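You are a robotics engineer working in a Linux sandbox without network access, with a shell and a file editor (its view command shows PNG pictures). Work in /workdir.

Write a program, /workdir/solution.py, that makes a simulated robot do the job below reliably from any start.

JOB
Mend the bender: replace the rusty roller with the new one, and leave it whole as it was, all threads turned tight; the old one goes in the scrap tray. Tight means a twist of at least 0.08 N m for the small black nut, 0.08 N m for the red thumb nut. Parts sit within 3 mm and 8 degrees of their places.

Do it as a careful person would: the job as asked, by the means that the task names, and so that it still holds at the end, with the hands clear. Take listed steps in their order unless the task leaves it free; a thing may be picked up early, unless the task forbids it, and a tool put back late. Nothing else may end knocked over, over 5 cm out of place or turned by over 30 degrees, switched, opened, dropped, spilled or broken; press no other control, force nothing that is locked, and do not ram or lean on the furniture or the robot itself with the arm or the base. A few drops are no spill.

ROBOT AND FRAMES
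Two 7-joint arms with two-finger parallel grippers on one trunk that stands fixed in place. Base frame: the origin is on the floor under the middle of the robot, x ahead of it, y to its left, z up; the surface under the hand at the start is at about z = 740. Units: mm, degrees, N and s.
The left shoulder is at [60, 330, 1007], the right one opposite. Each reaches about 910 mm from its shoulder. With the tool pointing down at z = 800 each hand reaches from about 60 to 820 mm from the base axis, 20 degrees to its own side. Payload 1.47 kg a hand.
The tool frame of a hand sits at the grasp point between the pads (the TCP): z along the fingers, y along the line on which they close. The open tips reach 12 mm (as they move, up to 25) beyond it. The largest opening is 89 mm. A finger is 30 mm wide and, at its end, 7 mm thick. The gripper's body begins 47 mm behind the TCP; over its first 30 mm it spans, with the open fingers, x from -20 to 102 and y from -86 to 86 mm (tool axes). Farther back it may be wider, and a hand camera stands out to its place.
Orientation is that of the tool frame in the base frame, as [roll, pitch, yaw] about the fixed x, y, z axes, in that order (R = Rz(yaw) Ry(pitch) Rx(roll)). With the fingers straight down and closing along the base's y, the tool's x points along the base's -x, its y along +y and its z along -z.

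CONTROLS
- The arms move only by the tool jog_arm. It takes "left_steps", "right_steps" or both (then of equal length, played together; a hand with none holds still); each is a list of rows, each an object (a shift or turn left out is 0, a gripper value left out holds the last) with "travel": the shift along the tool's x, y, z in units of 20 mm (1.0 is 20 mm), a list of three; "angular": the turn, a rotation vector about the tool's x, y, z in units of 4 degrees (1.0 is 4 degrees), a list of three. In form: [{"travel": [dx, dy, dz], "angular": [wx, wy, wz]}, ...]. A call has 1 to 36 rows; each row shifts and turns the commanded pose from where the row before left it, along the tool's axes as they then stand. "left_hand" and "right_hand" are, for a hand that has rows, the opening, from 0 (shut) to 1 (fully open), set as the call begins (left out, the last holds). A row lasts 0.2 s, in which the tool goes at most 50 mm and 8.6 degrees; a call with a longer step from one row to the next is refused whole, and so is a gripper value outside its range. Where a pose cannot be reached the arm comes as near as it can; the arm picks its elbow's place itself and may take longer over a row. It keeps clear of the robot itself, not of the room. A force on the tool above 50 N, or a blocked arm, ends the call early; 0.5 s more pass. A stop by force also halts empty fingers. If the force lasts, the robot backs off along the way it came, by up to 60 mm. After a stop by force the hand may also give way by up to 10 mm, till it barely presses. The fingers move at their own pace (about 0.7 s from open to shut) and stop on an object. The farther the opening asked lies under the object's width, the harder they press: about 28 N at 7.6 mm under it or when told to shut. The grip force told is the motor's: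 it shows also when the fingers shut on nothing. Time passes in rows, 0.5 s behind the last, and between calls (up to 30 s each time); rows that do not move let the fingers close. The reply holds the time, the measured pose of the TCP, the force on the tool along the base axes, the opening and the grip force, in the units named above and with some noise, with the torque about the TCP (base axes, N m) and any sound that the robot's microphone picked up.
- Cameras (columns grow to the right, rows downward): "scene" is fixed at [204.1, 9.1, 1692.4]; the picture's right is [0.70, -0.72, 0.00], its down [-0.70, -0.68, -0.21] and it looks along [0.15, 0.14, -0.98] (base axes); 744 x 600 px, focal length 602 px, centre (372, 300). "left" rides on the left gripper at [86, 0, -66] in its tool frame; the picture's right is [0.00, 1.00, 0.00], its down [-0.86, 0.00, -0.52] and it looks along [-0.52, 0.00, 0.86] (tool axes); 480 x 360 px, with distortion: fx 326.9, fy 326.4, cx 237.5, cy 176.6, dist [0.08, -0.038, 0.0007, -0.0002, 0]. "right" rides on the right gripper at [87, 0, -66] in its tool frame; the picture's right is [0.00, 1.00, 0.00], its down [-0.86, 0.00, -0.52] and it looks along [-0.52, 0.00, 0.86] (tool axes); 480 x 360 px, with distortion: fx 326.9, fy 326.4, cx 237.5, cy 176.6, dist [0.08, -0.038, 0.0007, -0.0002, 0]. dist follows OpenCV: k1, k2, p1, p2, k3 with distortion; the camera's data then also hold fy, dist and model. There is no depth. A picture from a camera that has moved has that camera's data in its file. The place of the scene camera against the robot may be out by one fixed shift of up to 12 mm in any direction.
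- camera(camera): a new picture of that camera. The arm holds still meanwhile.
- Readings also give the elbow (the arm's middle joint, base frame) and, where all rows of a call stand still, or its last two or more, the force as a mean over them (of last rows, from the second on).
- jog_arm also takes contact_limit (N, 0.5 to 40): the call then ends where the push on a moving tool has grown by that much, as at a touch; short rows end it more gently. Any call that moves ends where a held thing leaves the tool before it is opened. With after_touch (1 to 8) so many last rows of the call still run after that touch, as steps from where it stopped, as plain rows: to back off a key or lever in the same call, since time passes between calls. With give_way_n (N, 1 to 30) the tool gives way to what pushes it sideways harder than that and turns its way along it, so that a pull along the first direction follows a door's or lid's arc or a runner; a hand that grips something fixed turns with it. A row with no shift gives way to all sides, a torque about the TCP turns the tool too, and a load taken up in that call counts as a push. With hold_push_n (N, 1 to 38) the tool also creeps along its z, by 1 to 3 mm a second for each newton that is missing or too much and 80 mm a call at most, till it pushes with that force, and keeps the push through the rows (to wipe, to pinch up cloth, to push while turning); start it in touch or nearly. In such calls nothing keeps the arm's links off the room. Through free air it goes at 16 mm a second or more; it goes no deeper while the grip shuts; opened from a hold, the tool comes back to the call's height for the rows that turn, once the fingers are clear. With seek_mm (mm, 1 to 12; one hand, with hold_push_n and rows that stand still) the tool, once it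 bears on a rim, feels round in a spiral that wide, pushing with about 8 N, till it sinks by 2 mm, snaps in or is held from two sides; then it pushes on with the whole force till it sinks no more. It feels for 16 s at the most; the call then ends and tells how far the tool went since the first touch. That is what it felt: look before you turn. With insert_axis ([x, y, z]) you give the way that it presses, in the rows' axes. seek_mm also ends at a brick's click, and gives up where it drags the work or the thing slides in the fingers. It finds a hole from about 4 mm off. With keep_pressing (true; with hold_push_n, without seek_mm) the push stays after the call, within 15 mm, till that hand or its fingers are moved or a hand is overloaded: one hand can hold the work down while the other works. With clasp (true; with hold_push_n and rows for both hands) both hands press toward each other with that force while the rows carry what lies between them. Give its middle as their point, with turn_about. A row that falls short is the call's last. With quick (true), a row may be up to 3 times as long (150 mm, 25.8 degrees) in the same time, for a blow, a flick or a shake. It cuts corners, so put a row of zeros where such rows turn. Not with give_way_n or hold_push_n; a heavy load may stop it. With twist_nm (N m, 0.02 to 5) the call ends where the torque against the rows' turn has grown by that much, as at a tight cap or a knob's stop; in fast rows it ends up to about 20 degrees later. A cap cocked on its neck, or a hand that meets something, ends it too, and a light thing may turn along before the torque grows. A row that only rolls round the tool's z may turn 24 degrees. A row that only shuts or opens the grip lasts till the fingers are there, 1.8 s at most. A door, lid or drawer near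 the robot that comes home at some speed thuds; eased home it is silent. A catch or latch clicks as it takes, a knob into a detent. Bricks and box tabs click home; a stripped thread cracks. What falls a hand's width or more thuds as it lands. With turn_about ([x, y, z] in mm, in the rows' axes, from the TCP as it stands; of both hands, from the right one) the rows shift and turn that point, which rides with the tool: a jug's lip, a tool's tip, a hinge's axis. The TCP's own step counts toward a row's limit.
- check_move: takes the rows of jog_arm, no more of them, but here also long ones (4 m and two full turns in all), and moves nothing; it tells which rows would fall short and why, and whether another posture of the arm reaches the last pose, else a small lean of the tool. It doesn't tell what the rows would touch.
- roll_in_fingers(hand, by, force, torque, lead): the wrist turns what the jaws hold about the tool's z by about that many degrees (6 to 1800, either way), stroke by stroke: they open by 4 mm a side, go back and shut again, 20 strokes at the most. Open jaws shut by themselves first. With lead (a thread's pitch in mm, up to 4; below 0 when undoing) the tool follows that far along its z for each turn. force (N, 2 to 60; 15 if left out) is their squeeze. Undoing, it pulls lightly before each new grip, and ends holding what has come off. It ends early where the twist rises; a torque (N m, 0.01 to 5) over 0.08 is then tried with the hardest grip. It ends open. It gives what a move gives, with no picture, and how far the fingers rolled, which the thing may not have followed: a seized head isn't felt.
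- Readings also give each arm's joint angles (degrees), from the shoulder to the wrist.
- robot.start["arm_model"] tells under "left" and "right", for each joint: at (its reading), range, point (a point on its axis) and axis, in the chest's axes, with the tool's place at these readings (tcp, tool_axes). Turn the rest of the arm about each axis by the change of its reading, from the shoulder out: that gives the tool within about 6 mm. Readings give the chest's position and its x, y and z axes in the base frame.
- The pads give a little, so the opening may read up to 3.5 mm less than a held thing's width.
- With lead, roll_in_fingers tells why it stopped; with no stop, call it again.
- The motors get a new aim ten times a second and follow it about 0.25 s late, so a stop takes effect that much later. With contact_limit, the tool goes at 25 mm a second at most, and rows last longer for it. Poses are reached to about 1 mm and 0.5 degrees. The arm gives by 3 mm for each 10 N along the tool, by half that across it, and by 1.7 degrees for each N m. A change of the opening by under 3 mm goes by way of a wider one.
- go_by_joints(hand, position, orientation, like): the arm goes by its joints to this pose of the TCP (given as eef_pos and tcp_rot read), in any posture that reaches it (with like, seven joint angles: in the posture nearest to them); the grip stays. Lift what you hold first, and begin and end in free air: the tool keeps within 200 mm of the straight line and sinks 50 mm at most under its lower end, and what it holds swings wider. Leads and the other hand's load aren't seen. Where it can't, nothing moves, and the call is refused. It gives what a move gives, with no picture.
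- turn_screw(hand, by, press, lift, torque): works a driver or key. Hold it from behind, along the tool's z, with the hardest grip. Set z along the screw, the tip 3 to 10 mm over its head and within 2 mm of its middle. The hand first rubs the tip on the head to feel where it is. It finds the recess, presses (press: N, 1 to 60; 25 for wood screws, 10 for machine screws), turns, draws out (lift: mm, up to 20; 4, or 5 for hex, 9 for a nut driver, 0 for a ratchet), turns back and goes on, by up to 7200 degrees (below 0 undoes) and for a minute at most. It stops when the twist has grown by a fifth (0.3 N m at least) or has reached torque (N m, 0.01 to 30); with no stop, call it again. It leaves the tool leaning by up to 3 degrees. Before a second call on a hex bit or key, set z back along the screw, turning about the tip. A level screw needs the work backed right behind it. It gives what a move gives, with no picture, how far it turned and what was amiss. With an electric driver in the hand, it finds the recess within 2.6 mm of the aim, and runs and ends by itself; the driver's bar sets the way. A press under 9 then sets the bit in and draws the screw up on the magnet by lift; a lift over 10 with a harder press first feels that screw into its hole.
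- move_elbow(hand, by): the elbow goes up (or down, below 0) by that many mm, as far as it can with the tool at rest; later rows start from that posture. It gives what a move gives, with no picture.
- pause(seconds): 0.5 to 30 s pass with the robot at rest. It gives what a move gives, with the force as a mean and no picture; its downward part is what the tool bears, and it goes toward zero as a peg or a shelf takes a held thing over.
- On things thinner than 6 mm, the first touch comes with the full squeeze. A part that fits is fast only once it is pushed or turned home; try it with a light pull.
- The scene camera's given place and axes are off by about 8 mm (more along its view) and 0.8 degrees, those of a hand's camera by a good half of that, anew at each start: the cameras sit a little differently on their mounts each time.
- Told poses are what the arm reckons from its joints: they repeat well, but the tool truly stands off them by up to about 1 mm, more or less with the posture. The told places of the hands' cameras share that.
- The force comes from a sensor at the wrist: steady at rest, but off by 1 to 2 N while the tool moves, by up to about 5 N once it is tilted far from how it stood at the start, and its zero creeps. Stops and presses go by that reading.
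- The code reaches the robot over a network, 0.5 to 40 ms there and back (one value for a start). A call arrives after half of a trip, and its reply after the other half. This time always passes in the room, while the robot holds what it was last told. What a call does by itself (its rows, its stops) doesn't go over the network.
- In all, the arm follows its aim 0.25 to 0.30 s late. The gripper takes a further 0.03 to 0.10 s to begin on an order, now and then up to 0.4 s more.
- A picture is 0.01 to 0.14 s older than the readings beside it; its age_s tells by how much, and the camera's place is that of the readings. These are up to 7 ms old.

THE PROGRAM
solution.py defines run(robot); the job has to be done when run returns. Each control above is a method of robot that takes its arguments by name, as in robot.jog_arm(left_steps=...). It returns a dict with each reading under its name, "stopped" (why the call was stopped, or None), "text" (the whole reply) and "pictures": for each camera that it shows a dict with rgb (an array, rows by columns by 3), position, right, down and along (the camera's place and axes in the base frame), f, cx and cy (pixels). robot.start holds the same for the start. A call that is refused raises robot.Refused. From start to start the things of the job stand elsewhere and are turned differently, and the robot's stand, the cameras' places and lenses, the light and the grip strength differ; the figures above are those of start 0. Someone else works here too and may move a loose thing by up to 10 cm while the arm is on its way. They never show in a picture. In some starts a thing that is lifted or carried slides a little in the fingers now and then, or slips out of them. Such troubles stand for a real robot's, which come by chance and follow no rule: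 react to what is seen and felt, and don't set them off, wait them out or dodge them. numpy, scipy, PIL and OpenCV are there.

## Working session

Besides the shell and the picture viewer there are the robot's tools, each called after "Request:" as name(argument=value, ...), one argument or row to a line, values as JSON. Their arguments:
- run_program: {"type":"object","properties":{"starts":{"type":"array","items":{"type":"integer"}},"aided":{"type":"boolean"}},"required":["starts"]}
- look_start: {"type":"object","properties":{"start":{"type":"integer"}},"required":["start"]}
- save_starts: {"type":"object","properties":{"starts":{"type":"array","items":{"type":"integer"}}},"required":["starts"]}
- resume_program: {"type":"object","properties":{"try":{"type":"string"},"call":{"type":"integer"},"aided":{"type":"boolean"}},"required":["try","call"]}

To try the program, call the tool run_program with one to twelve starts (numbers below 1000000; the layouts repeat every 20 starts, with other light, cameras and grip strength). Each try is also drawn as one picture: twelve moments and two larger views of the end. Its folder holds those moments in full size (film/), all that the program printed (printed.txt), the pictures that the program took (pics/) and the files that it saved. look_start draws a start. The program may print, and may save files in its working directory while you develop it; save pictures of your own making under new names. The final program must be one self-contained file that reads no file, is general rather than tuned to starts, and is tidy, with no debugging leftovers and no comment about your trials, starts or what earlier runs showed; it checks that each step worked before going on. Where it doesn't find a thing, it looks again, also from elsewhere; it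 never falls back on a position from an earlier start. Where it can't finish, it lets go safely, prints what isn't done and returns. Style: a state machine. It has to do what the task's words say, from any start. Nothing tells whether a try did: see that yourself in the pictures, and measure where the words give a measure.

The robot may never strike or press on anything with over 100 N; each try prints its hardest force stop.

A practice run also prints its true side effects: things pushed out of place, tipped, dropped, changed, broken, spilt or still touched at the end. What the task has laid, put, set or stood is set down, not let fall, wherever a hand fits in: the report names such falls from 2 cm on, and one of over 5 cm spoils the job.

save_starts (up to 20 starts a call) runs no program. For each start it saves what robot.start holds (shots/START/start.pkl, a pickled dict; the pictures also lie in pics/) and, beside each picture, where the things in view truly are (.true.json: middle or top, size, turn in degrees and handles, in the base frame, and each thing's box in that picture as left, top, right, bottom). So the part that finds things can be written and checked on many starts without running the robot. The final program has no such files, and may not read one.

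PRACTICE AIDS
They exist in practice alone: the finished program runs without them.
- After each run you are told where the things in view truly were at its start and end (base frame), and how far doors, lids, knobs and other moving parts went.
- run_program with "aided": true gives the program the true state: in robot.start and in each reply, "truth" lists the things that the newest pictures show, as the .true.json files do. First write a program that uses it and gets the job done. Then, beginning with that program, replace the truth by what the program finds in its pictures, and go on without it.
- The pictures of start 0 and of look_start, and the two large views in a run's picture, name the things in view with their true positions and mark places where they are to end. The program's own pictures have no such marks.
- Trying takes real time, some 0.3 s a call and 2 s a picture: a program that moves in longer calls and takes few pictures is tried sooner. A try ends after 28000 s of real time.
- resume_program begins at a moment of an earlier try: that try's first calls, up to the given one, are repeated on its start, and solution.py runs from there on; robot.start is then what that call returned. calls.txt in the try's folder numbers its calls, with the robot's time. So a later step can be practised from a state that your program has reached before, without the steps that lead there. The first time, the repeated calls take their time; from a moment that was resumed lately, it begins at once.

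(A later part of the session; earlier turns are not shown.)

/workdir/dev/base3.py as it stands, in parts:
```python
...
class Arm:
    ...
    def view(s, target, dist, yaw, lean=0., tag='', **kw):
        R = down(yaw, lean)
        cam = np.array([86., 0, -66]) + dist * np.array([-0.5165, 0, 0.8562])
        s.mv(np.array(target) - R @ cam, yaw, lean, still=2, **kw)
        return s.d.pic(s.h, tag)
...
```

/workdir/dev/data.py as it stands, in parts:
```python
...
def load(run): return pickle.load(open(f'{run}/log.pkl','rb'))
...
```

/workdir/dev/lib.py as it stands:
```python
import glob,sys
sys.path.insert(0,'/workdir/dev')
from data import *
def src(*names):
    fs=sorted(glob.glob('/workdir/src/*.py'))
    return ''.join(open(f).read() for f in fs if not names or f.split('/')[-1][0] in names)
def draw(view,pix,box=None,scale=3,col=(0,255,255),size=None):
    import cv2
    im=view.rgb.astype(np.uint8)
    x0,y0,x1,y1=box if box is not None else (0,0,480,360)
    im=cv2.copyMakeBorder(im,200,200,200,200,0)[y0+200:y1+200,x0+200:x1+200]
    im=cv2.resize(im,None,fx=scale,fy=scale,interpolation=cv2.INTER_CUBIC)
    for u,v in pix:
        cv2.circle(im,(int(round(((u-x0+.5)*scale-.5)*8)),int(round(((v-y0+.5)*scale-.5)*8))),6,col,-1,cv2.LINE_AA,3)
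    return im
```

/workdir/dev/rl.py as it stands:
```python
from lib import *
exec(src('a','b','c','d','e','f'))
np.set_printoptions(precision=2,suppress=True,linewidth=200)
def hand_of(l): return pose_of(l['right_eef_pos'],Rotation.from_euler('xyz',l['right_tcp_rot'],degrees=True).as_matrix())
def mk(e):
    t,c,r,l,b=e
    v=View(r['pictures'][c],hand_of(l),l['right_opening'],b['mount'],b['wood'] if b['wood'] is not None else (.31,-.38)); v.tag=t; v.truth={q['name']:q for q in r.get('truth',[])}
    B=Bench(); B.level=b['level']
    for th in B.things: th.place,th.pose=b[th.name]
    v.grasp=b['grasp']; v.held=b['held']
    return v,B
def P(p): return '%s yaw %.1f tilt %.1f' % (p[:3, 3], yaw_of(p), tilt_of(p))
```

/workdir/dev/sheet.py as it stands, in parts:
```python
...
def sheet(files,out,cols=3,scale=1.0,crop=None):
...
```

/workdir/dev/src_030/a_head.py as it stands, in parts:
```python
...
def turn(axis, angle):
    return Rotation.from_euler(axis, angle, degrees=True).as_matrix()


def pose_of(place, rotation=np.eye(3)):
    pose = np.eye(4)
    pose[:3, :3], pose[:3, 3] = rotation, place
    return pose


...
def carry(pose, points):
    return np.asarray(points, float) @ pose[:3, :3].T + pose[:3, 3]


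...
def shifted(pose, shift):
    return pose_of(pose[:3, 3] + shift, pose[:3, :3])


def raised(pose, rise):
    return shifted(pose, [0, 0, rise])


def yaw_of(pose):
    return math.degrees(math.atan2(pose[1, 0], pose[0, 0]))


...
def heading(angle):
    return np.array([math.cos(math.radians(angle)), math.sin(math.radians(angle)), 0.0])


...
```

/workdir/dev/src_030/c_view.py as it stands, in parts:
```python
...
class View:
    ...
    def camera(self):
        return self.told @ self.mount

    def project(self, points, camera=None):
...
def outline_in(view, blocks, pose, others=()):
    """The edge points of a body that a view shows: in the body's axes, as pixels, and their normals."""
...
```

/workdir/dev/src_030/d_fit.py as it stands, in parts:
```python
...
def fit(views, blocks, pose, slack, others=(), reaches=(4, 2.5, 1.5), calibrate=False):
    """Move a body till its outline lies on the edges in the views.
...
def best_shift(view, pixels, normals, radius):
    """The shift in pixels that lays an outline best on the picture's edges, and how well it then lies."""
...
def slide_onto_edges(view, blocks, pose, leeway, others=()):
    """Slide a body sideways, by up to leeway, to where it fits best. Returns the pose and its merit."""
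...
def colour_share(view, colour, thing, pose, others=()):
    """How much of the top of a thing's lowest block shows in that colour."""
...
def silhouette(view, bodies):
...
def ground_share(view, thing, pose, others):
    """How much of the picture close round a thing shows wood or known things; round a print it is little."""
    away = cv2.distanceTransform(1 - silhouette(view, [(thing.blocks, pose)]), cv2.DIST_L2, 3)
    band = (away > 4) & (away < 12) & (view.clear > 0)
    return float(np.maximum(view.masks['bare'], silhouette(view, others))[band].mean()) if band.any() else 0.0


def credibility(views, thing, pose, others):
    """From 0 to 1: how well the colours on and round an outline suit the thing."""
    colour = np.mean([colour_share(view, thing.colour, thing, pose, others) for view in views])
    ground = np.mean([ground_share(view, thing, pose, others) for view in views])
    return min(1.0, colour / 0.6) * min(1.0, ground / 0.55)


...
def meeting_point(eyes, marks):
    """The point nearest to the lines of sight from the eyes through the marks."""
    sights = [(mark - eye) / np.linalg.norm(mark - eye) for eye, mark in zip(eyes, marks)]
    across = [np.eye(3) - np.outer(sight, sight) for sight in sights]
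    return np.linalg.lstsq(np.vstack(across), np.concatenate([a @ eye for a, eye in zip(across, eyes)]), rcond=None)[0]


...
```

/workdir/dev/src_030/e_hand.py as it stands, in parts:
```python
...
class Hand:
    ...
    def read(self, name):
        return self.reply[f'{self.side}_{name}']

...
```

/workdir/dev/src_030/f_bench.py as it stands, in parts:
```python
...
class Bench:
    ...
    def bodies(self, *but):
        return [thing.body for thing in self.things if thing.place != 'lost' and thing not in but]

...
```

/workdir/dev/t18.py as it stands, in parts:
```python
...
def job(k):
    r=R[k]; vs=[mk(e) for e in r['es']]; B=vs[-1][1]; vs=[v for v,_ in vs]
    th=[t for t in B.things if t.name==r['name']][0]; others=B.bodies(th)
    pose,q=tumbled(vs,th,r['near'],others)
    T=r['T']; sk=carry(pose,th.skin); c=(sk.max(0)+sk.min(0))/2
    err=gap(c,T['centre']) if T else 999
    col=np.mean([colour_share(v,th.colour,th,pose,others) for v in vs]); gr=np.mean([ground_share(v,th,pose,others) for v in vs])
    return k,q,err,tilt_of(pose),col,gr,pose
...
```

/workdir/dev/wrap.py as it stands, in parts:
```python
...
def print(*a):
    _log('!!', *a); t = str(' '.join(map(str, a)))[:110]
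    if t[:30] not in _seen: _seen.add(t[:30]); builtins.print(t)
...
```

```bash
cd /workdir && cat > dev/t20.py <<'E'
# cache the coarse options of tumbled for the chosen cases
import os
os.environ['OMP_NUM_THREADS']=os.environ['OPENBLAS_NUM_THREADS']='1'
from rl import *
import pickle
from multiprocessing import Pool
cv2.setNumThreads(1)
R=pickle.load(open('/tmp/t17.pkl','rb'))
def case(k):
    r=R[k]; vs=[mk(e) for e in r['es']]; B=vs[-1][1]; vs=[v for v,_ in vs]
    th=[t for t in B.things if t.name==r['name']][0]
    return r,vs,th,B.bodies(th)
def coarse(k):
    r,views,thing,others=case(k); near=r['near']
    long = thing.blocks[0].core.max() > 0
    blocks = thing.blocks[:2] + thing.blocks[3:]
    tilts = [(0, 0), *itertools.product((14, 28), range(0, 360, 45))]
    ways = yaw_of(near) + np.arange(0, 360, 180 if long else 20)
    tilts += itertools.product({45, 90, thing.side_tilt}, ways)
    spins = (0, 8, -8, 180, 188, 172) if long else [0]
    eyes, options = [view.camera[:3, 3] for view in views], []
    for (tilt, way), spin, rise in itertools.product(tilts, spins, (0, 14)):
        rotation = Rotation.from_rotvec(tilt * heading(way), degrees=True).as_matrix() @ near[:3, :3] @ turn('z', spin)
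        pose = pose_of(carry(near, thing.middle), rotation) @ pose_of(-thing.middle)
        pose = raised(pose, near[2, 3] + rise - carry(pose, thing.skin)[:, 2].min())
        marks = [carry(slide_onto_edges(view, blocks, pose, 14, others)[0], thing.middle) for view in views]
        pose = shifted(pose, meeting_point(eyes, marks) - carry(pose, thing.middle))
        options.append((tilt,way,spin,rise,[best_shift(view, *outline_in(view, blocks, pose, others)[1:], 2)[1] for view in views],[colour_share(view, thing.colour, thing, pose, others) for view in views], pose))
    return options
if __name__=='__main__':
    for k in (173,170,61):
        r,vs,th,others=case(k); O=coarse(k); print(k,r['run'],r['pics'],r['T']['centre'],r['T']['tilt'],r['near'][:3,3])
        for o in sorted(O,key=lambda o:-sum(o[4]))[:10]:
            p,s=fit(vs,th.blocks[:2]+th.blocks[3:],o[6],[3,3,3,8,8,0],others,(6,4,3,2,1.5))
            print('  ',o[0],round(o[1]),o[3],np.round(o[4],2),np.round(o[5],2),carry(o[6],th.middle),o[6][:3,2],'-> %.2f'%s,p[:3,2],'low %.0f'%carry(p,th.skin)[:,2].min())
E
python3 dev/t20.py
```

```text
173 030_start34 [132, 133] [436.0, -79.0, 756.0] 115 [434.   -80.42 740.7 ]
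   90 179 0 [0.35 0.38] [0.59 0.36] [437.02 -90.29 750.7 ] [0.01 1.   0.  ] -> 0.31 [ 0.07  0.99 -0.1 ] low 734
   120 179 0 [0.3  0.42] [0.5  0.36] [436.97 -86.15 763.8 ] [ 0.01  0.87 -0.5 ] -> 0.38 [ 0.04  0.87 -0.49] low 740
   120 179 14 [0.31 0.4 ] [0.71 0.38] [438.37 -90.15 763.48] [ 0.01  0.87 -0.5 ] -> 0.46 [-0.01  0.9  -0.43] low 740
   120 59 0 [0.35 0.36] [0.83 0.41] [431.27 -76.95 755.12] [ 0.74 -0.44 -0.5 ] -> 0.27 [ 0.71 -0.5  -0.49] low 733
   90 299 0 [0.34 0.37] [0.5  0.64] [441.97 -77.13 755.16] [-0.87 -0.49  0.  ] -> 0.34 [-0.89 -0.45  0.04] low 736
   120 -21 0 [0.32 0.36] [0.6  0.39] [427.21 -75.35 753.18] [-0.31 -0.81 -0.5 ] -> 0.29 [-0.29 -0.85 -0.44] low 732
   120 39 0 [0.34 0.34] [0.68 0.44] [431.79 -75.7  754.14] [ 0.55 -0.67 -0.5 ] -> 0.26 [ 0.54 -0.68 -0.49] low 735
   45 139 0 [0.32 0.36] [0.46 0.44] [431.43 -79.92 748.25] [0.46 0.54 0.71] -> 0.29 [0.41 0.58 0.7 ] low 730
   28 135 0 [0.31 0.35] [0.45 0.35] [432.19 -79.34 743.71] [0.33 0.33 0.88] -> 0.24 [0.37 0.31 0.88] low 729
   90 159 0 [0.35 0.32] [0.55 0.47] [432.55 -88.02 754.57] [ 0.36  0.93 -0.  ] -> 0.31 [ 0.22  0.97 -0.14] low 737
170 030_start34 [60, 61] [481.0, 33.0, 756.0] 115 [482.14  34.98 740.7 ]
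   90 119 0 [0.31 0.35] [0.54 0.66] [473.46  28.22 753.76] [0.88 0.48 0.  ] -> 0.29 [ 0.92  0.38 -0.13] low 736
   120 119 0 [0.3  0.35] [0.39 0.58] [475.44  29.39 750.79] [ 0.76  0.42 -0.5 ] -> 0.34 [ 0.76  0.4  -0.52] low 731
   90 119 14 [0.33 0.31] [0.51 0.58] [470.84  29.37 750.02] [0.88 0.48 0.  ] -> 0.23 [ 0.88  0.47 -0.05] low 729
   120 139 0 [0.28 0.34] [0.61 0.67] [473.69  22.54 749.73] [ 0.57  0.65 -0.5 ] -> 0.30 [ 0.6   0.66 -0.46] low 730
   90 -1 0 [0.31 0.3 ] [1.   0.39] [476.44  37.44 744.45] [-0.02 -1.    0.  ] -> 0.26 [-0.05 -1.    0.06] low 724
   120 39 0 [0.26 0.35] [0.51 0.36] [475.49  42.94 755.94] [ 0.54 -0.67 -0.5 ] -> 0.18 [ 0.51 -0.67 -0.54] low 732
   90 99 14 [0.26 0.34] [0.37 0.31] [483.64  36.78 776.96] [0.99 0.15 0.  ] -> 0.19 [ 0.98  0.18 -0.  ] low 758
   90 19 0 [0.31 0.29] [0.56 0.38] [480.4   44.22 751.75] [ 0.32 -0.95  0.  ] -> 0.19 [ 0.37 -0.93 -0.01] low 730
   120 -1 0 [0.29 0.31] [0.7  0.34] [477.97  41.9  754.46] [-0.02 -0.87 -0.5 ] -> 0.19 [-0.08 -0.8  -0.59] low 732
   90 219 0 [0.29 0.3 ] [0.61 0.5 ] [492.16  34.32 770.06] [-0.63  0.78  0.  ] -> 0.23 [-0.6   0.8   0.02] low 750
61 027_start18 [152, 153] [502.0, -28.0, 759.0] 90 [495.46 -29.69 739.6 ]
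   45 104 0 [0.32 0.4 ] [0.6  0.56] [491.21 -23.95 754.44] [0.69 0.17 0.71] -> 0.19 [0.69 0.13 0.71] low 737
   90 304 0 [0.33 0.38] [0.84 0.57] [505.49 -25.83 744.43] [-0.83 -0.56 -0.  ] -> 0.33 [-0.78 -0.61  0.14] low 725
   14 90 0 [0.33 0.38] [0.47 0.38] [497.55 -24.36 747.52] [ 0.24 -0.    0.97] -> 0.25 [0.24 0.   0.97] low 737
   14 135 0 [0.34 0.35] [0.5  0.48] [500.02 -29.57 745.78] [0.17 0.17 0.97] -> 0.24 [0.23 0.25 0.94] low 733
   14 135 14 [0.34 0.35] [0.52 0.41] [498.95 -28.92 744.38] [0.17 0.17 0.97] -> 0.24 [0.26 0.2  0.94] low 734
   90 324 0 [0.31 0.37] [0.78 0.69] [504.93 -20.99 758.22] [-0.59 -0.81  0.  ] -> 0.25 [-0.61 -0.79  0.09] low 734
   0 0 0 [0.3  0.38] [0.38 0.39] [507.73 -30.55 736.07] [0. 0. 1.] -> 0.21 [0.02 0.03 1.  ] low 727
   90 24 0 [0.31 0.37] [0.36 0.71] [509.08 -35.69 727.89] [ 0.4  -0.91 -0.  ] -> 0.22 [ 0.56 -0.83  0.01] low 708
   45 124 0 [0.31 0.36] [0.6  0.56] [493.55 -32.12 748.7 ] [0.59 0.39 0.71] -> 0.20 [0.56 0.45 0.7 ] low 729
   90 44 0 [0.3  0.37] [0.84 0.48] [495.59 -26.57 740.76] [ 0.69 -0.72  0.  ] -> 0.20 [ 0.65 -0.76  0.04] low 719
```

```bash
cd /workdir && cat > dev/t21.py <<'E'
from t20 import *
import sys
ims=[]
for k in map(int,sys.argv[1:]):
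    r,vs,th,others=case(k); row=[]
    for v in vs:
        c=v.project(carry(r['near'],th.middle)).round().astype(int); h=75 if th.name!='crank' else 120
        m=np.dstack([v.masks[th.colour],1-np.maximum.reduce([v.masks['bare'],v.masks['green'],v.masks['yellow']]),silhouette(v,others)])*255
        for im in (v.rgb,m):
            im=cv2.copyMakeBorder(im.astype(np.uint8),200,200,200,200,0)[c[1]+200-h:c[1]+200+h,c[0]+200-h:c[0]+200+h]
            row.append(cv2.resize(im,(200,200)))
    ims.append(np.hstack(row))
while len(ims)%2: ims.append(ims[0]*0)
cv2.imwrite('v/sheet.png',np.vstack([np.hstack(ims[k:k+2]) for k in range(0,len(ims),2)])[...,::-1])
E
python3 dev/t21.py 173 170 61 68 92 32 83 108 120 128 12 25 37 94
```

```text
(no output)
```

View /workdir/v/sheet.png

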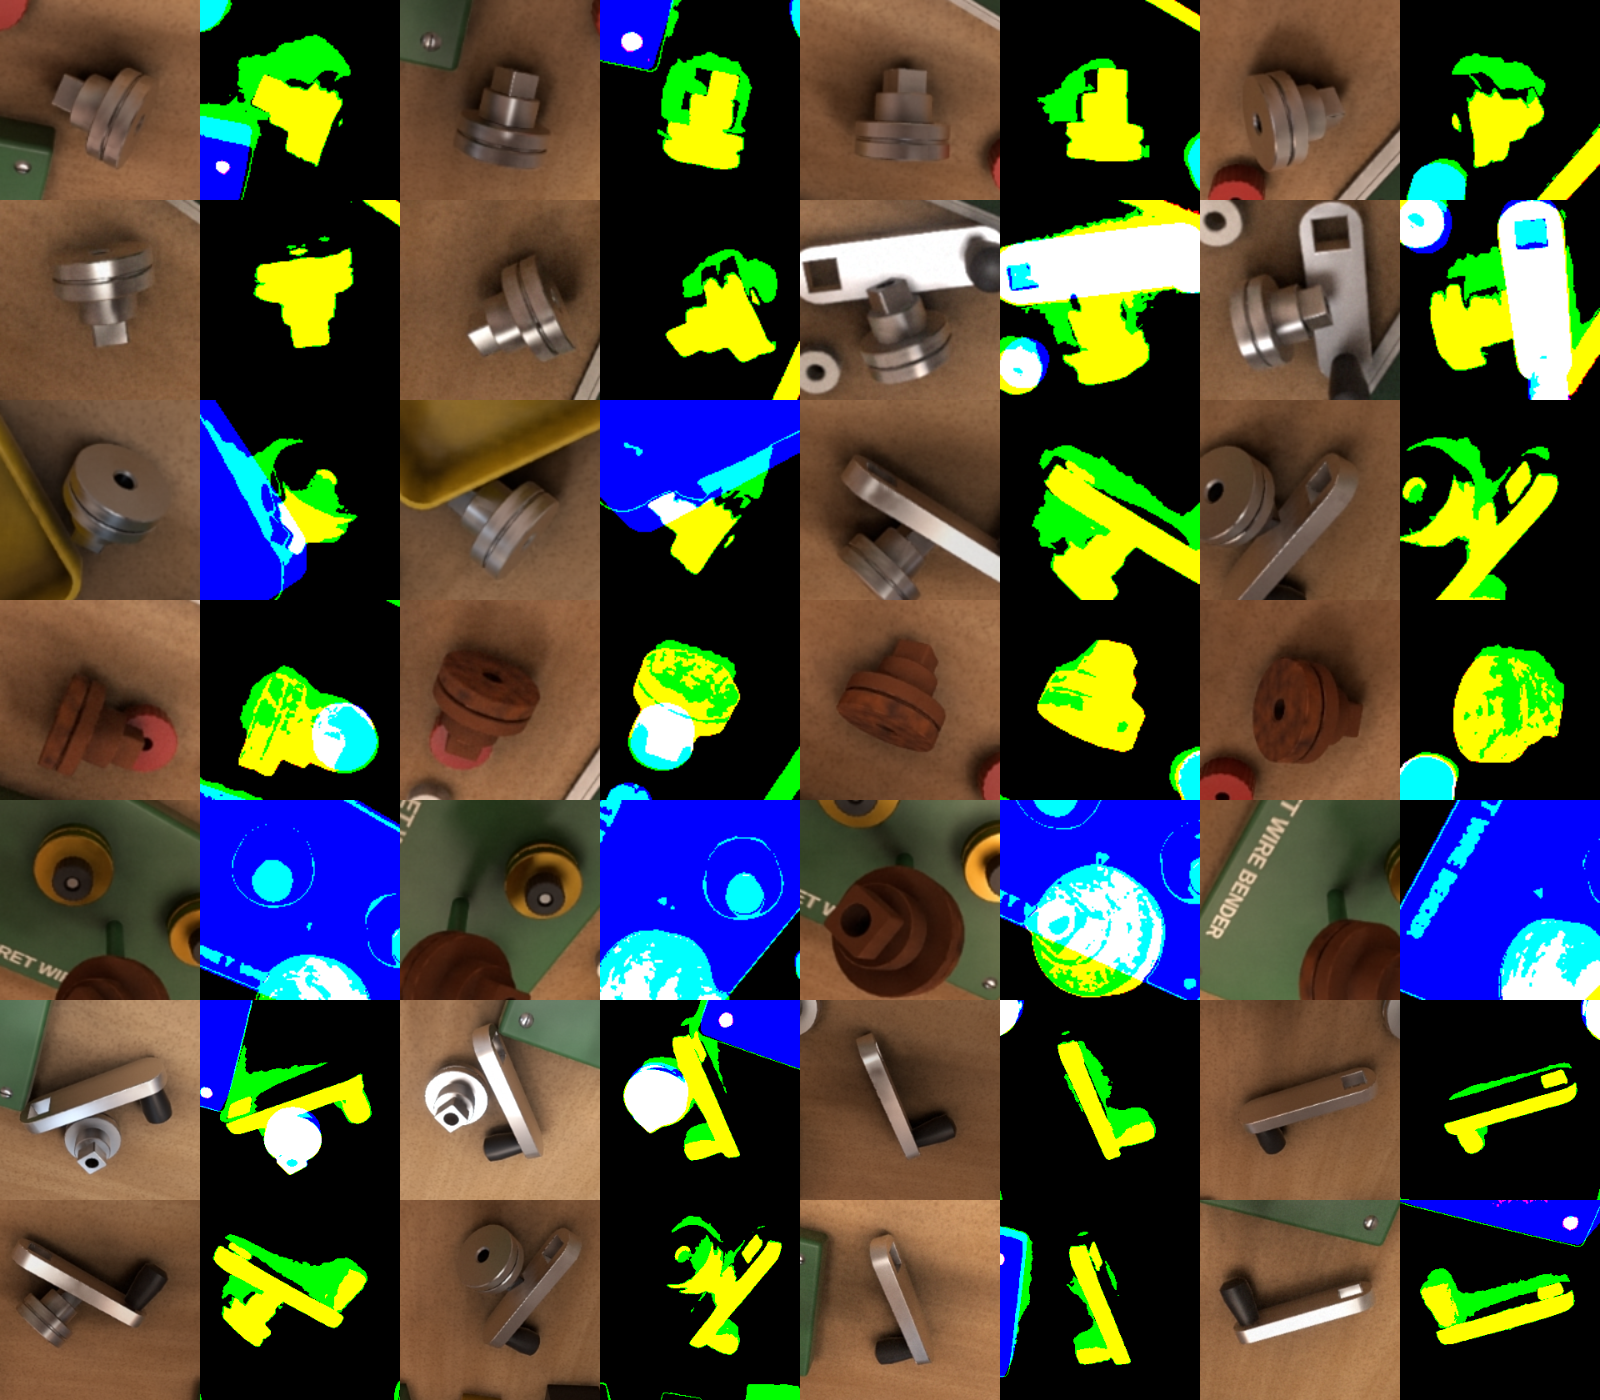

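```bash
cd /workdir && cat > dev/new_tumbled.py <<'E'
def tumbles(thing, near):
    """Poses of a thing that lies any way up about an upright pose."""
    if thing.blocks[0].core.max() > 0:
        leans = [(0, 0), *itertools.product((14, 28), range(0, 360, 90))]
        leans += itertools.product((45, thing.side_tilt), (0, 180))
        turns = [(spin, tilt, spin + way) for spin in range(0, 360, 6) for tilt, way in leans]
    else:
        turns = [(0, 0, 0), *itertools.product([0], {14, 28, 45, 90, thing.side_tilt}, range(0, 360, 10))]
    for spin, tilt, way in turns:
        rotation = Rotation.from_rotvec(tilt * heading(way), degrees=True).as_matrix() @ turn('z', spin)
        pose = pose_of(carry(near, thing.middle), rotation) @ pose_of(-thing.middle)
        yield raised(pose, near[2, 3] - carry(pose, thing.skin)[:, 2].min())


def slide_onto_colour(views, gains, thing, pose):
    """Shift a thing to where its silhouettes take in most of the gains. Returns what they take in, and the pose."""
    middle, marks = carry(pose, thing.middle), []
    for view, gain in zip(views, gains):
        shape = silhouette(view, [(thing.blocks, pose)])[::2, ::2].astype(np.float32)
        cover = cv2.matchTemplate(np.pad(gain[::2, ::2], 25), shape, cv2.TM_CCORR)
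        shift = 2.0 * (np.array(cv2.minMaxLoc(cover)[3]) - 25)
        scale = (view.project(middle + np.eye(3)[:2]) - view.project(middle)).T
        marks.append(middle + np.r_[np.linalg.lstsq(scale, shift, rcond=None)[0], 0])
    pose = shifted(pose, meeting_point([view.camera[:3, 3] for view in views], marks) - middle)
    return cover_of(views, gains, thing, pose), pose


def cover_of(views, gains, thing, pose):
    return sum((gain * silhouette(view, [(thing.blocks, pose)])).sum() for view, gain in zip(views, gains))


def tumbled(views, thing, near, others, show=False):
    blocks = thing.blocks[:2] + thing.blocks[3:]
    gains = [(view.masks[thing.colour] - np.float32(0.3)) * view.clear * (1 - silhouette(view, others)) for view in views]
    options = [slide_onto_colour(views, gains, thing, pose) for pose in tumbles(thing, near)]
    found = []
    for cover, pose in sorted(options, key=lambda option: -option[0])[:12]:
        p0 = pose
        pose, share = fit(views, blocks, pose, [3, 3, 3, 8, 8, 6 * (thing.period == 360)], others, (8, 6, 4, 3, 2, 1.5))
        found.append((pose, share * credibility(views, thing, pose, others)))
        if show: print('  %.0f'%cover, p0[:3,2], carry(p0,thing.middle), '-> %.2f %.2f'%(share, found[-1][1]), pose[:3,2], carry(pose,thing.middle), '%.0f'%cover_of(views,gains,thing,pose))
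    return max(found, key=lambda sighting: sighting[1])
E
cat > dev/t22.py <<'E'
from t20 import *
import sys,time
exec(open('dev/new_tumbled.py').read())
for k in map(int,sys.argv[1:]):
    r,vs,th,others=case(k); print(k,r['name'],r['T']['centre'],r['T']['tilt']); t=time.time()
    p,q=tumbled(vs,th,r['near'],others,True); print('   =>',P(p),q,'%.1fs'%(time.time()-t))
E
python3 dev/t22.py 173 170 61 108 25
```

```text
173 new roller [436.0, -79.0, 756.0] 115
  2578 [ 0.15  0.85 -0.5 ] [436.94 -86.48 768.21] -> 0.48 0.43 [-0.01  0.91 -0.42] [436.6  -89.52 761.58] 2694
  2550 [ 0.    0.87 -0.5 ] [438.71 -86.74 765.41] -> 0.49 0.45 [-0.01  0.91 -0.42] [436.63 -89.59 761.46] 2662
  2540 [ 0.3   0.81 -0.5 ] [434.48 -85.85 769.04] -> 0.29 0.25 [ 0.23  0.89 -0.4 ] [434.27 -87.63 762.63] 2669
  2427 [ 0.43  0.75 -0.5 ] [432.63 -85.66 767.92] -> 0.22 0.20 [ 0.43  0.81 -0.39] [431.37 -86.83 761.04] 2412
  2426 [-0.15  0.85 -0.5 ] [441.18 -83.85 768.97] -> 0.27 0.22 [-0.14  0.84 -0.52] [443.07 -82.47 773.71] 2138
  2414 [0. 1. 0.] [436.78 -84.81 759.75] -> 0.33 0.30 [-0.01  0.98 -0.19] [436.67 -88.69 757.34] 2590
  2364 [ 0.64 -0.77  0.  ] [432.56 -76.88 762.51] -> 0.16 0.16 [ 0.59 -0.81 -0.02] [431.07 -77.11 762.72] 2339
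  2343 [ 0.66 -0.56 -0.5 ] [436.27 -75.75 768.47] -> 0.26 0.26 [ 0.66 -0.5  -0.56] [436.96 -75.57 767.96] 2292
  2340 [0.17 0.98 0.  ] [436.75 -84.76 761.07] -> 0.31 0.31 [ 0.14  0.98 -0.17] [435.   -88.55 757.81] 2611
  2334 [ 0.5  -0.87  0.  ] [432.7  -75.25 763.99] -> 0.18 0.18 [ 0.54 -0.84  0.06] [430.81 -76.55 762.76] 2285
  2317 [ 0.34  0.94 -0.  ] [435.97 -86.13 760.1 ] -> 0.28 0.28 [ 0.24  0.96 -0.17] [436.42 -88.48 760.02] 2534
  2308 [ 0.56 -0.66 -0.5 ] [436.6  -75.91 767.59] -> 0.24 0.21 [ 0.63 -0.64 -0.45] [437.45 -77.1  767.71] 2338
   => [436.67 -95.86 764.33] yaw 0.3 tilt 114.6 0.44628759791920386 2.0s
170 new roller [481.0, 33.0, 756.0] 115
  2164 [0.87 0.5  0.  ] [475.11  27.64 758.2 ] -> 0.28 0.28 [ 0.92  0.36 -0.13] [471.58  29.14 756.06] 2212
  2145 [ 0.85  0.15 -0.5 ] [472.27  31.31 762.69] -> 0.49 0.45 [ 0.87  0.3  -0.4 ] [471.82  30.47 761.89] 2267
  2145 [ 0.75  0.43 -0.5 ] [474.86  27.71 763.63] -> 0.52 0.48 [ 0.87  0.31 -0.39] [472.    30.38 761.66] 2315
  2138 [0.77 0.64 0.  ] [475.24  26.44 754.8 ] -> 0.26 0.26 [ 0.83  0.55 -0.06] [472.7   27.31 755.57] 2154
  2122 [ 0.66  0.56 -0.5 ] [476.39  26.54 765.71] -> 0.16 0.16 [ 0.68  0.62 -0.39] [475.94  26.87 762.59] 2159
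  2116 [-0.87  0.5   0.  ] [481.89  25.85 751.93] -> 0.19 0.18 [-0.91  0.4  -0.05] [481.58  26.2  750.32] 2074
  2091 [-0.81  0.3  -0.5 ] [484.66  31.43 767.53] -> 0.21 0.17 [-0.79  0.32 -0.53] [482.32  30.4  765.18] 2072
  2082 [ 0.94  0.34 -0.  ] [477.18  32.06 762.33] -> 0.24 0.18 [ 0.91  0.42 -0.04] [477.62  32.21 760.86] 2093
  2078 [-0.94  0.34 -0.  ] [483.17  27.29 754.38] -> 0.17 0.16 [-0.91  0.38 -0.12] [482.21  26.06 752.99] 2156
  2064 [-0.85  0.15 -0.5 ] [484.39  31.45 765.62] -> 0.21 0.17 [-0.79  0.31 -0.53] [482.44  30.43 765.24] 2059
  2064 [-0.77  0.64  0.  ] [481.3   27.05 753.42] -> 0.23 0.21 [-0.67  0.74  0.01] [478.1   24.23 751.54] 1983
  2063 [ 0. -1.  0.] [478.86  35.38 757.4 ] -> 0.19 0.19 [-0.06 -0.99  0.09] [478.08  37.32 760.2 ] 2072
   => [466.01  28.23 764.33] yaw -99.6 tilt 112.8 0.4841221375759943 2.1s
61 new roller [502.0, -28.0, 759.0] 90
  3370 [-0.64 -0.77  0.  ] [507.23 -21.5  763.83] -> 0.42 0.42 [-0.74 -0.65  0.17] [507.66 -26.41 752.6 ] 3505
  3323 [-0.87 -0.5  -0.  ] [509.4  -23.63 764.67] -> 0.38 0.38 [-0.75 -0.64  0.17] [507.5  -26.52 753.06] 3492
  3310 [-0.77 -0.64  0.  ] [509.07 -21.47 767.28] -> 0.36 0.36 [-0.75 -0.64  0.17] [507.5  -26.33 753.38] 3516
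  3292 [ 0.94 -0.34  0.  ] [497.65 -25.64 762.13] -> 0.18 0.18 [ 0.92 -0.39  0.02] [496.65 -25.61 761.48] 3282
  3278 [-0.15  0.85 -0.5 ] [504.02 -31.08 766.63] -> 0.19 0.19 [-0.04  0.84 -0.54] [502.85 -31.64 766.05] 3266
  3269 [ 0.98 -0.17  0.  ] [496.89 -26.22 762.71] -> 0.16 0.16 [ 0.95 -0.3   0.05] [496.88 -27.13 761.18] 3305
  3232 [ 0.    0.87 -0.5 ] [502.85 -31.82 767.16] -> 0.17 0.17 [ 0.02  0.88 -0.47] [502.36 -32.89 766.07] 3229
  3216 [-0.3   0.81 -0.5 ] [504.81 -30.67 766.7 ] -> 0.18 0.18 [-0.46  0.77 -0.45] [505.17 -30.23 769.65] 3056
  3159 [-0.34  0.94 -0.  ] [503.82 -32.78 760.42] -> 0.21 0.21 [-0.4   0.92 -0.05] [504.28 -34.21 759.63] 3171
  3159 [ 0.87 -0.5  -0.  ] [498.1  -24.15 766.06] -> 0.18 0.18 [ 0.83 -0.56 -0.03] [497.85 -24.38 763.64] 3171
  3152 [ 1. -0.  0.] [496.88 -26.23 763.27] -> 0.16 0.16 [ 1.   -0.05  0.03] [496.06 -25.73 761.9 ] 3201
  3151 [-0.5  -0.87  0.  ] [505.44 -21.56 764.62] -> 0.20 0.20 [-0.52 -0.86  0.02] [507.36 -24.34 757.42] 3182
   => [512.76 -21.91 751.42] yaw -40.3 tilt 80.2 0.4217687074829932 1.9s
108 rusty roller [528.0, 128.0, 756.0] 115
  4259 [ 0.87 -0.   -0.5 ] [517.54 128.51 759.34] -> 0.46 0.46 [ 0.9  -0.01 -0.43] [517.01 128.37 760.63] 4324
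  4085 [ 0.85 -0.15 -0.5 ] [517.58 129.74 760.3 ] -> 0.43 0.43 [ 0.9  -0.01 -0.44] [517.07 128.49 760.88] 4315
  4052 [ 0.85  0.15 -0.5 ] [517.06 127.14 760.43] -> 0.44 0.44 [ 0.9  -0.01 -0.43] [517.   128.32 760.63] 4338
  3816 [ 0.81 -0.3  -0.5 ] [519.01 130.27 760.63] -> 0.31 0.31 [ 0.82 -0.12 -0.55] [518.94 128.22 760.  ] 4067
  3793 [-0.3  -0.81 -0.5 ] [522.35 131.55 759.36] -> 0.27 0.27 [-0.39 -0.75 -0.53] [522.19 129.67 759.22] 3774
  3783 [-0.3  -0.36  0.88] [522.67 128.38 751.58] -> 0.23 0.23 [-0.35 -0.22  0.91] [522.91 124.68 750.77] 3638
  3783 [-0.23 -0.41  0.88] [522.67 128.38 751.87] -> 0.21 0.21 [-0.32 -0.47  0.82] [522.68 126.86 751.74] 3654
  3780 [-0.24  0.    0.97] [521.61 127.81 754.29] -> 0.18 0.18 [-0.33  0.01  0.95] [520.81 127.87 756.69] 3748
  3776 [-0.24  0.04  0.97] [522.07 126.84 754.42] -> 0.17 0.17 [-0.33 -0.08  0.94] [521.26 128.05 756.51] 3746
  3773 [-0.23 -0.08  0.97] [522.11 127.96 753.88] -> 0.18 0.18 [-0.36 -0.12  0.93] [522.32 128.63 758.88] 3678
  3768 [-0.24 -0.04  0.97] [521.93 126.83 752.6 ] -> 0.20 0.20 [-0.31 -0.14  0.94] [520.79 128.15 756.37] 3717
  3758 [-0.21 -0.12  0.97] [521.61 127.81 754.29] -> 0.22 0.22 [-0.26 -0.15  0.95] [520.12 128.46 756.57] 3691
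   => [510.8  128.46 763.62] yaw -179.9 tilt 115.7 0.4575645756457565 2.0s
25 crank [490.0, -100.0, 751.0] 98
  3610 [ 0.5  -0.86 -0.14] [481.1  -86.11 758.29] -> 0.72 0.72 [ 0.47 -0.87 -0.14] [481.58 -85.5  753.87] 3817
  3279 [ 0.4  -0.9  -0.14] [481.69 -84.63 759.  ] -> 0.71 0.71 [ 0.47 -0.87 -0.14] [481.62 -85.5  753.89] 3810
  3024 [ 0.58 -0.8  -0.14] [483.11 -86.73 761.09] -> 0.65 0.65 [ 0.46 -0.87 -0.19] [481.47 -85.13 755.29] 3756
  2611 [-0.66  0.74 -0.14] [485.57 -91.31 760.59] -> 0.12 0.10 [-0.67  0.73 -0.17] [486.6  -89.56 759.55] 2566
  2556 [ 0.35 -0.61  0.71] [487.66 -88.59 753.11] -> 0.21 0.21 [ 0.29 -0.55  0.78] [487.58 -89.59 751.1 ] 2449
  2536 [-0.74  0.66 -0.14] [487.81 -91.91 759.48] -> 0.17 0.15 [-0.73  0.64 -0.25] [488.79 -93.36 757.74] 2448
  2387 [ 0.42 -0.57  0.71] [487.2  -86.49 758.18] -> 0.15 0.15 [ 0.46 -0.61  0.65] [485.48 -87.29 756.4 ] 2448
  2385 [-0.58  0.8  -0.14] [483.49 -89.83 760.56] -> 0.22 0.20 [-0.48  0.87  0.14] [482.71 -86.33 759.99] 2225
  2359 [ 0.66 -0.74 -0.14] [484.05 -87.56 763.93] -> 0.15 0.12 [ 0.64 -0.77  0.01] [485.42 -86.76 761.68] 2713
  2246 [ 0.31 -0.94 -0.14] [484.29 -83.04 763.2 ] -> 0.26 0.26 [ 0.35 -0.92 -0.17] [486.21 -79.51 760.95] 2486
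  2192 [ 0.23 -0.41  0.88] [485.51 -88.99 753.65] -> 0.14 0.09 [ 0.21 -0.3   0.93] [488.89 -88.22 751.69] 2019
  2117 [-0.8   0.58 -0.14] [488.95 -91.76 759.33] -> 0.17 0.14 [-0.79  0.58 -0.19] [486.63 -94.05 755.76] 2285
   => [509.81 -64.71 754.46] yaw -151.7 tilt 97.8 0.7171717171717171 4.3s
```

```bash
cd /workdir && sed -i '1i import os; os.environ["OMP_NUM_THREADS"]=os.environ["OPENBLAS_NUM_THREADS"]="1"' dev/t18.py && sed -i 's/sk=carry(pose,th.skin); c=(sk.max(0)+sk.min(0))\/2/c=carry(pose,(th.skin.max(0)+th.skin.min(0))\/2)/; s/^R=pickle/cv2.setNumThreads(1)\nR=pickle/; s/err<(16 if name==.crank. else 8)/err<7/' dev/t18.py && time python3 dev/t18.py dev/new_tumbled.py
```

```text
new roller good 6 miss 11 wrong 0 neg [0.25 0.23 0.22 0.2 ]
   miss 32:q0.28/e13/t115(120)/c0.44/g0.53 48:q0.19/e3/t86(120)/c0.68/g0.81 59:q0.34/e7/t80(90)/c0.71/g0.87 60:q0.36/e7/t78(90)/c0.68/g0.89 67:q0.12/e18/t41(89)/c0.93/g0.31 68:q0.37/e0/t88(89)/c0.41/g0.85 69:q0.38/e0/t89(89)/c0.47/g0.86 92:q0.12/e13/t113(120)/c0.46/g0.86 104:q0.15/e10/t90(120)/c0.57/g0.64 105:q0.15/e13/t86(120)/c0.51/g0.60 172:q0.08/e23/t120(115)/c0.51/g0.75
   wrong
rusty roller good 26 miss 12 wrong 0 neg [0.02 0.  ]
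   miss 106:q0.27/e4/t116(90)/c0.77/g1.00 107:q0.24/e7/t10(90)/c0.61/g1.00 120:q0.15/e13/t46(46)/c0.34/g0.86 121:q0.12/e3/t39(46)/c0.37/g0.89 124:q0.14/e21/t92(46)/c0.64/g0.86 125:q0.18/e14/t46(46)/c0.39/g0.87 127:q0.14/e3/t30(46)/c0.39/g0.89 129:q0.21/e16/t44(46)/c0.56/g0.89 130:q0.16/e14/t121(46)/c0.52/g1.00 147:q0.33/e1/t17(27)/c0.63/g1.00 148:q0.19/e3/t118(90)/c0.47/g1.00 174:q0.18/e20/t48(27)/c0.81/g1.00
   wrong
crank good 30 miss 4 wrong 1 neg [0.3  0.28 0.23 0.23]
   miss 50:q0.18/e30/t8(0)/c0.78/g0.37 79:q0.19/e16/t55(98)/c0.50/g0.70 155:q0.28/e3/t98(98)/c0.30/g0.73 158:q0.28/e6/t99(98)/c0.61/g0.73
   wrong 151:q0.46/e3/t110(98)/c0.71/g0.88
red thumb nut good 4 miss 4 wrong 0 neg []
   miss 134:q0.18/e20/t86(90)/c0.35/g1.00 135:q0.10/e18/t17(90)/c0.22/g1.00 136:q0.31/e5/t87(90)/c0.46/g1.00 163:q0.18/e25/t88(90)/c0.22/g1.00
   wrong
white spacer good 0 miss 0 wrong 1 neg [0.41 0.18 0.14 0.07]
   miss
   wrong 145:q0.47/e4/t106(90)/c0.73/g0.65
real	4m39.500s
user	9m14.504s
sys	0m0.432s
```

```bash
cd /workdir && cat > dev/new_tumbled.py <<'E'
def tumbles(thing, near):
    """Poses of a thing that lies any way up about an upright pose."""
    if thing.blocks[0].core.max() > 0:
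        leans = [(0, 0), *itertools.product((14, 28), range(0, 360, 90))]
        leans += itertools.product((45, thing.side_tilt), (0, 180))
        turns = [(spin, tilt, spin + way) for spin in range(0, 360, 6) for tilt, way in leans]
    else:
        turns = [(0, 0, 0), *itertools.product([0], {14, 28, 45, 90, thing.side_tilt}, range(0, 360, 10))]
    for spin, tilt, way in turns:
        rotation = Rotation.from_rotvec(tilt * heading(way), degrees=True).as_matrix() @ turn('z', spin)
        pose = pose_of(carry(near, thing.middle), rotation) @ pose_of(-thing.middle)
        yield raised(pose, near[2, 3] - carry(pose, thing.skin)[:, 2].min())


def slide_onto_colour(views, gains, thing, pose):
    """Shift a thing to where its silhouettes take in most of the gains. Returns what they take in, and the pose."""
    middle, marks = carry(pose, thing.middle), []
    for view, gain in zip(views, gains):
        shape = silhouette(view, [(thing.blocks, pose)])[::2, ::2].astype(np.float32)
        cover = cv2.matchTemplate(np.pad(gain[::2, ::2], 25), shape, cv2.TM_CCORR)
        shift = 2.0 * (np.array(cv2.minMaxLoc(cover)[3]) - 25)
        scale = (view.project(middle + np.eye(3)[:2]) - view.project(middle)).T
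        marks.append(middle + np.r_[np.linalg.lstsq(scale, shift, rcond=None)[0], 0])
    pose = shifted(pose, meeting_point([view.camera[:3, 3] for view in views], marks) - middle)
    return cover_of(views, gains, thing, pose), pose


def cover_of(views, gains, thing, pose):
    return sum((gain * silhouette(view, [(thing.blocks, pose)])).sum() for view, gain in zip(views, gains))


def tumbled(views, thing, near, others, show=False):
    blocks = thing.blocks[:2] + thing.blocks[3:]
    alike = [o for o in others if len(o[0]) in (2, 3, 4)]
    gains = [(view.masks[thing.colour] - np.float32(0.3)) * view.clear * (1 - silhouette(view, alike)) for view in views]
    options = [slide_onto_colour(views, gains, thing, pose) for pose in tumbles(thing, near)]
    options = [pose for cover, pose in sorted(options, key=lambda option: -option[0])[:50]]
    eyes = [view.camera[:3, 3] for view in views]
    ranked = []
    for pose in options:
        marks = [carry(slide_onto_edges(view, blocks, pose, 7, others)[0], thing.middle) for view in views]
        pose = shifted(pose, meeting_point(eyes, marks) - carry(pose, thing.middle))
        ranked.append((sum(best_shift(view, *outline_in(view, blocks, pose, others)[1:], 2)[1] for view in views), pose))
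    found = []
    for pose in options[:6] + [pose for _, pose in sorted(ranked, key=lambda option: -option[0])[:8]]:
        pose, share = fit(views, blocks, pose, [3, 3, 3, 8, 8, 6 * (thing.period == 360)], others, (7, 5, 3, 2, 1.5))
        shapes = [silhouette(view, [(thing.blocks, pose)]) * view.clear > 0 for view in views]
        colour = np.mean([view.masks[thing.colour][shape].mean() if shape.any() else 0 for view, shape in zip(views, shapes)])
        ground = np.mean([ground_share(view, thing, pose, others) for view in views])
        found.append((pose, share * min(1, colour / 0.55) * min(1, ground / 0.55)))
        if show: print('  %.2f %.2f %.2f'%(share, colour, ground), pose[:3,2], carry(pose,thing.middle))
    return max(found, key=lambda sighting: sighting[1])
E
time python3 dev/t18.py dev/new_tumbled.py
```

```text
new roller good 10 miss 7 wrong 0 neg [0.28 0.28 0.27 0.26]
   miss 32:q0.23/e11/t113(120)/c0.58/g0.47 61:q0.36/e6/t81(90)/c0.70/g0.89 67:q0.13/e8/t47(89)/c0.77/g0.20 92:q0.29/e0/t121(120)/c0.53/g0.94 104:q0.22/e12/t85(120)/c0.56/g0.60 105:q0.17/e13/t87(120)/c0.51/g0.60 172:q0.14/e24/t16(115)/c0.13/g0.75
   wrong
rusty roller good 31 miss 3 wrong 4 neg [0.07 0.07]
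   miss 121:q0.23/e11/t47(46)/c0.53/g0.84 127:q0.25/e11/t47(46)/c0.52/g0.84 129:q0.30/e17/t115(46)/c0.69/g0.96
   wrong 120:q0.49/e16/t133(46)/c0.61/g0.96 124:q0.51/e16/t133(46)/c0.56/g0.98 125:q0.51/e16/t133(46)/c0.57/g0.97 130:q0.52/e16/t133(46)/c0.52/g0.96
crank good 33 miss 2 wrong 0 neg [0.65 0.63 0.47 0.44]
   miss 50:q0.29/e30/t12(0)/c0.75/g0.55 79:q0.30/e41/t16(98)/c0.58/g0.73
   wrong
red thumb nut good 8 miss 0 wrong 0 neg []
   miss
   wrong
white spacer good 1 miss 0 wrong 0 neg [0.77 0.56 0.52 0.45]
   miss
   wrong
real	7m38.467s
user	15m2.427s
sys	0m5.008s
```

```bash
cd /workdir && cat > dev/t23.py <<'E'
from t20 import *
import sys
O=pickle.load(open('/tmp/t18.pkl','rb')); ims=[]
for k,q,err,t,col,gr,pose in O:
    r=R[k]
    if (not r['pos'] and q>0.3) if len(sys.argv)==1 else str(k) in sys.argv:
        print(k,r['run'],r['name'],'q %.2f err %.0f tilt %.0f col %.2f gr %.2f'%(q,err,t,col,gr),'old',r['q'],pose[:3,3])
        r,vs,th,others=case(k); row=[]
        for v in vs:
            c=v.project(carry(pose,th.middle)).round().astype(int).clip(0,350); h=60 if th.name!='crank' else 120
            row.append(cv2.resize(draw(v,outline_in(v,th.blocks,pose,others)[1],(c[0]-h,c[1]-h,c[0]+h,c[1]+h),2),(260,260)))
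        ims.append(np.hstack(row))
while len(ims)%3: ims.append(ims[0]*0)
cv2.imwrite('v/sheet.png',np.vstack([np.hstack(ims[k:k+3]) for k in range(0,len(ims),3)])[...,::-1])
E
python3 dev/t23.py
```

```text
13 026_start12 crank q 0.32 err 93 tilt 15 col 0.35 gr 1.00 old 0.1 [320.34   9.34 615.64]
20 026_start18 crank q 0.47 err 158 tilt 27 col 0.00 gr 1.00 old 0.31 [311.65 -24.99 740.13]
23 026_start18 crank q 0.44 err 161 tilt 33 col 0.00 gr 1.00 old 0.2 [385.81  10.37 730.84]
41 026_start9 crank q 0.42 err 10 tilt 98 col 0.59 gr 0.80 old 0.24 [ 418.74 -143.8   754.26]
84 028_start10 crank q 0.34 err 215 tilt 14 col 0.64 gr 0.59 old 0.23 [ 635.61 -325.14  747.54]
99 029_start21 white spacer q 0.45 err 223 tilt 52 col 0.50 gr 1.00 old 0.31 [370.86 -36.55 774.12]
101 029_start21 white spacer q 0.52 err 253 tilt 65 col 0.82 gr 1.00 old 0.4 [318.84  26.09 755.54]
102 029_start21 white spacer q 0.77 err 207 tilt 70 col 0.00 gr 0.99 old 0.07 [361.11 -48.67 768.51]
103 029_start21 white spacer q 0.56 err 222 tilt 44 col 0.00 gr 1.00 old 0.33 [316.6   -6.72 746.71]
115 029_start29 crank q 0.63 err 136 tilt 44 col 0.00 gr 1.00 old 0.33 [366.01  44.77 733.26]
143 030_start21 white spacer q 0.34 err 4 tilt 30 col 0.68 gr 0.76 old 0.12 [352.68 112.93 748.  ]
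144 030_start21 white spacer q 0.42 err 68 tilt 92 col 0.00 gr 1.00 old 0.15 [375.93  54.93 773.63]
149 030_start24 crank q 0.41 err 198 tilt 55 col 0.00 gr 1.00 old 0.05 [430.08  49.94 741.64]
150 030_start24 crank q 0.65 err 217 tilt 18 col 0.00 gr 1.00 old 0.23 [444.97 132.02 715.28]
153 030_start26 white spacer q 0.33 err 163 tilt 43 col 0.00 gr 0.98 old 0.07 [316.27  40.93 737.75]
154 030_start26 white spacer q 0.43 err 100 tilt 53 col 0.50 gr 1.00 old 0.44 [375.49  63.22 779.95]
156 030_start27 crank q 0.41 err 199 tilt 12 col 0.00 gr 0.85 old 0.28 [320.34  67.2  719.96]
```

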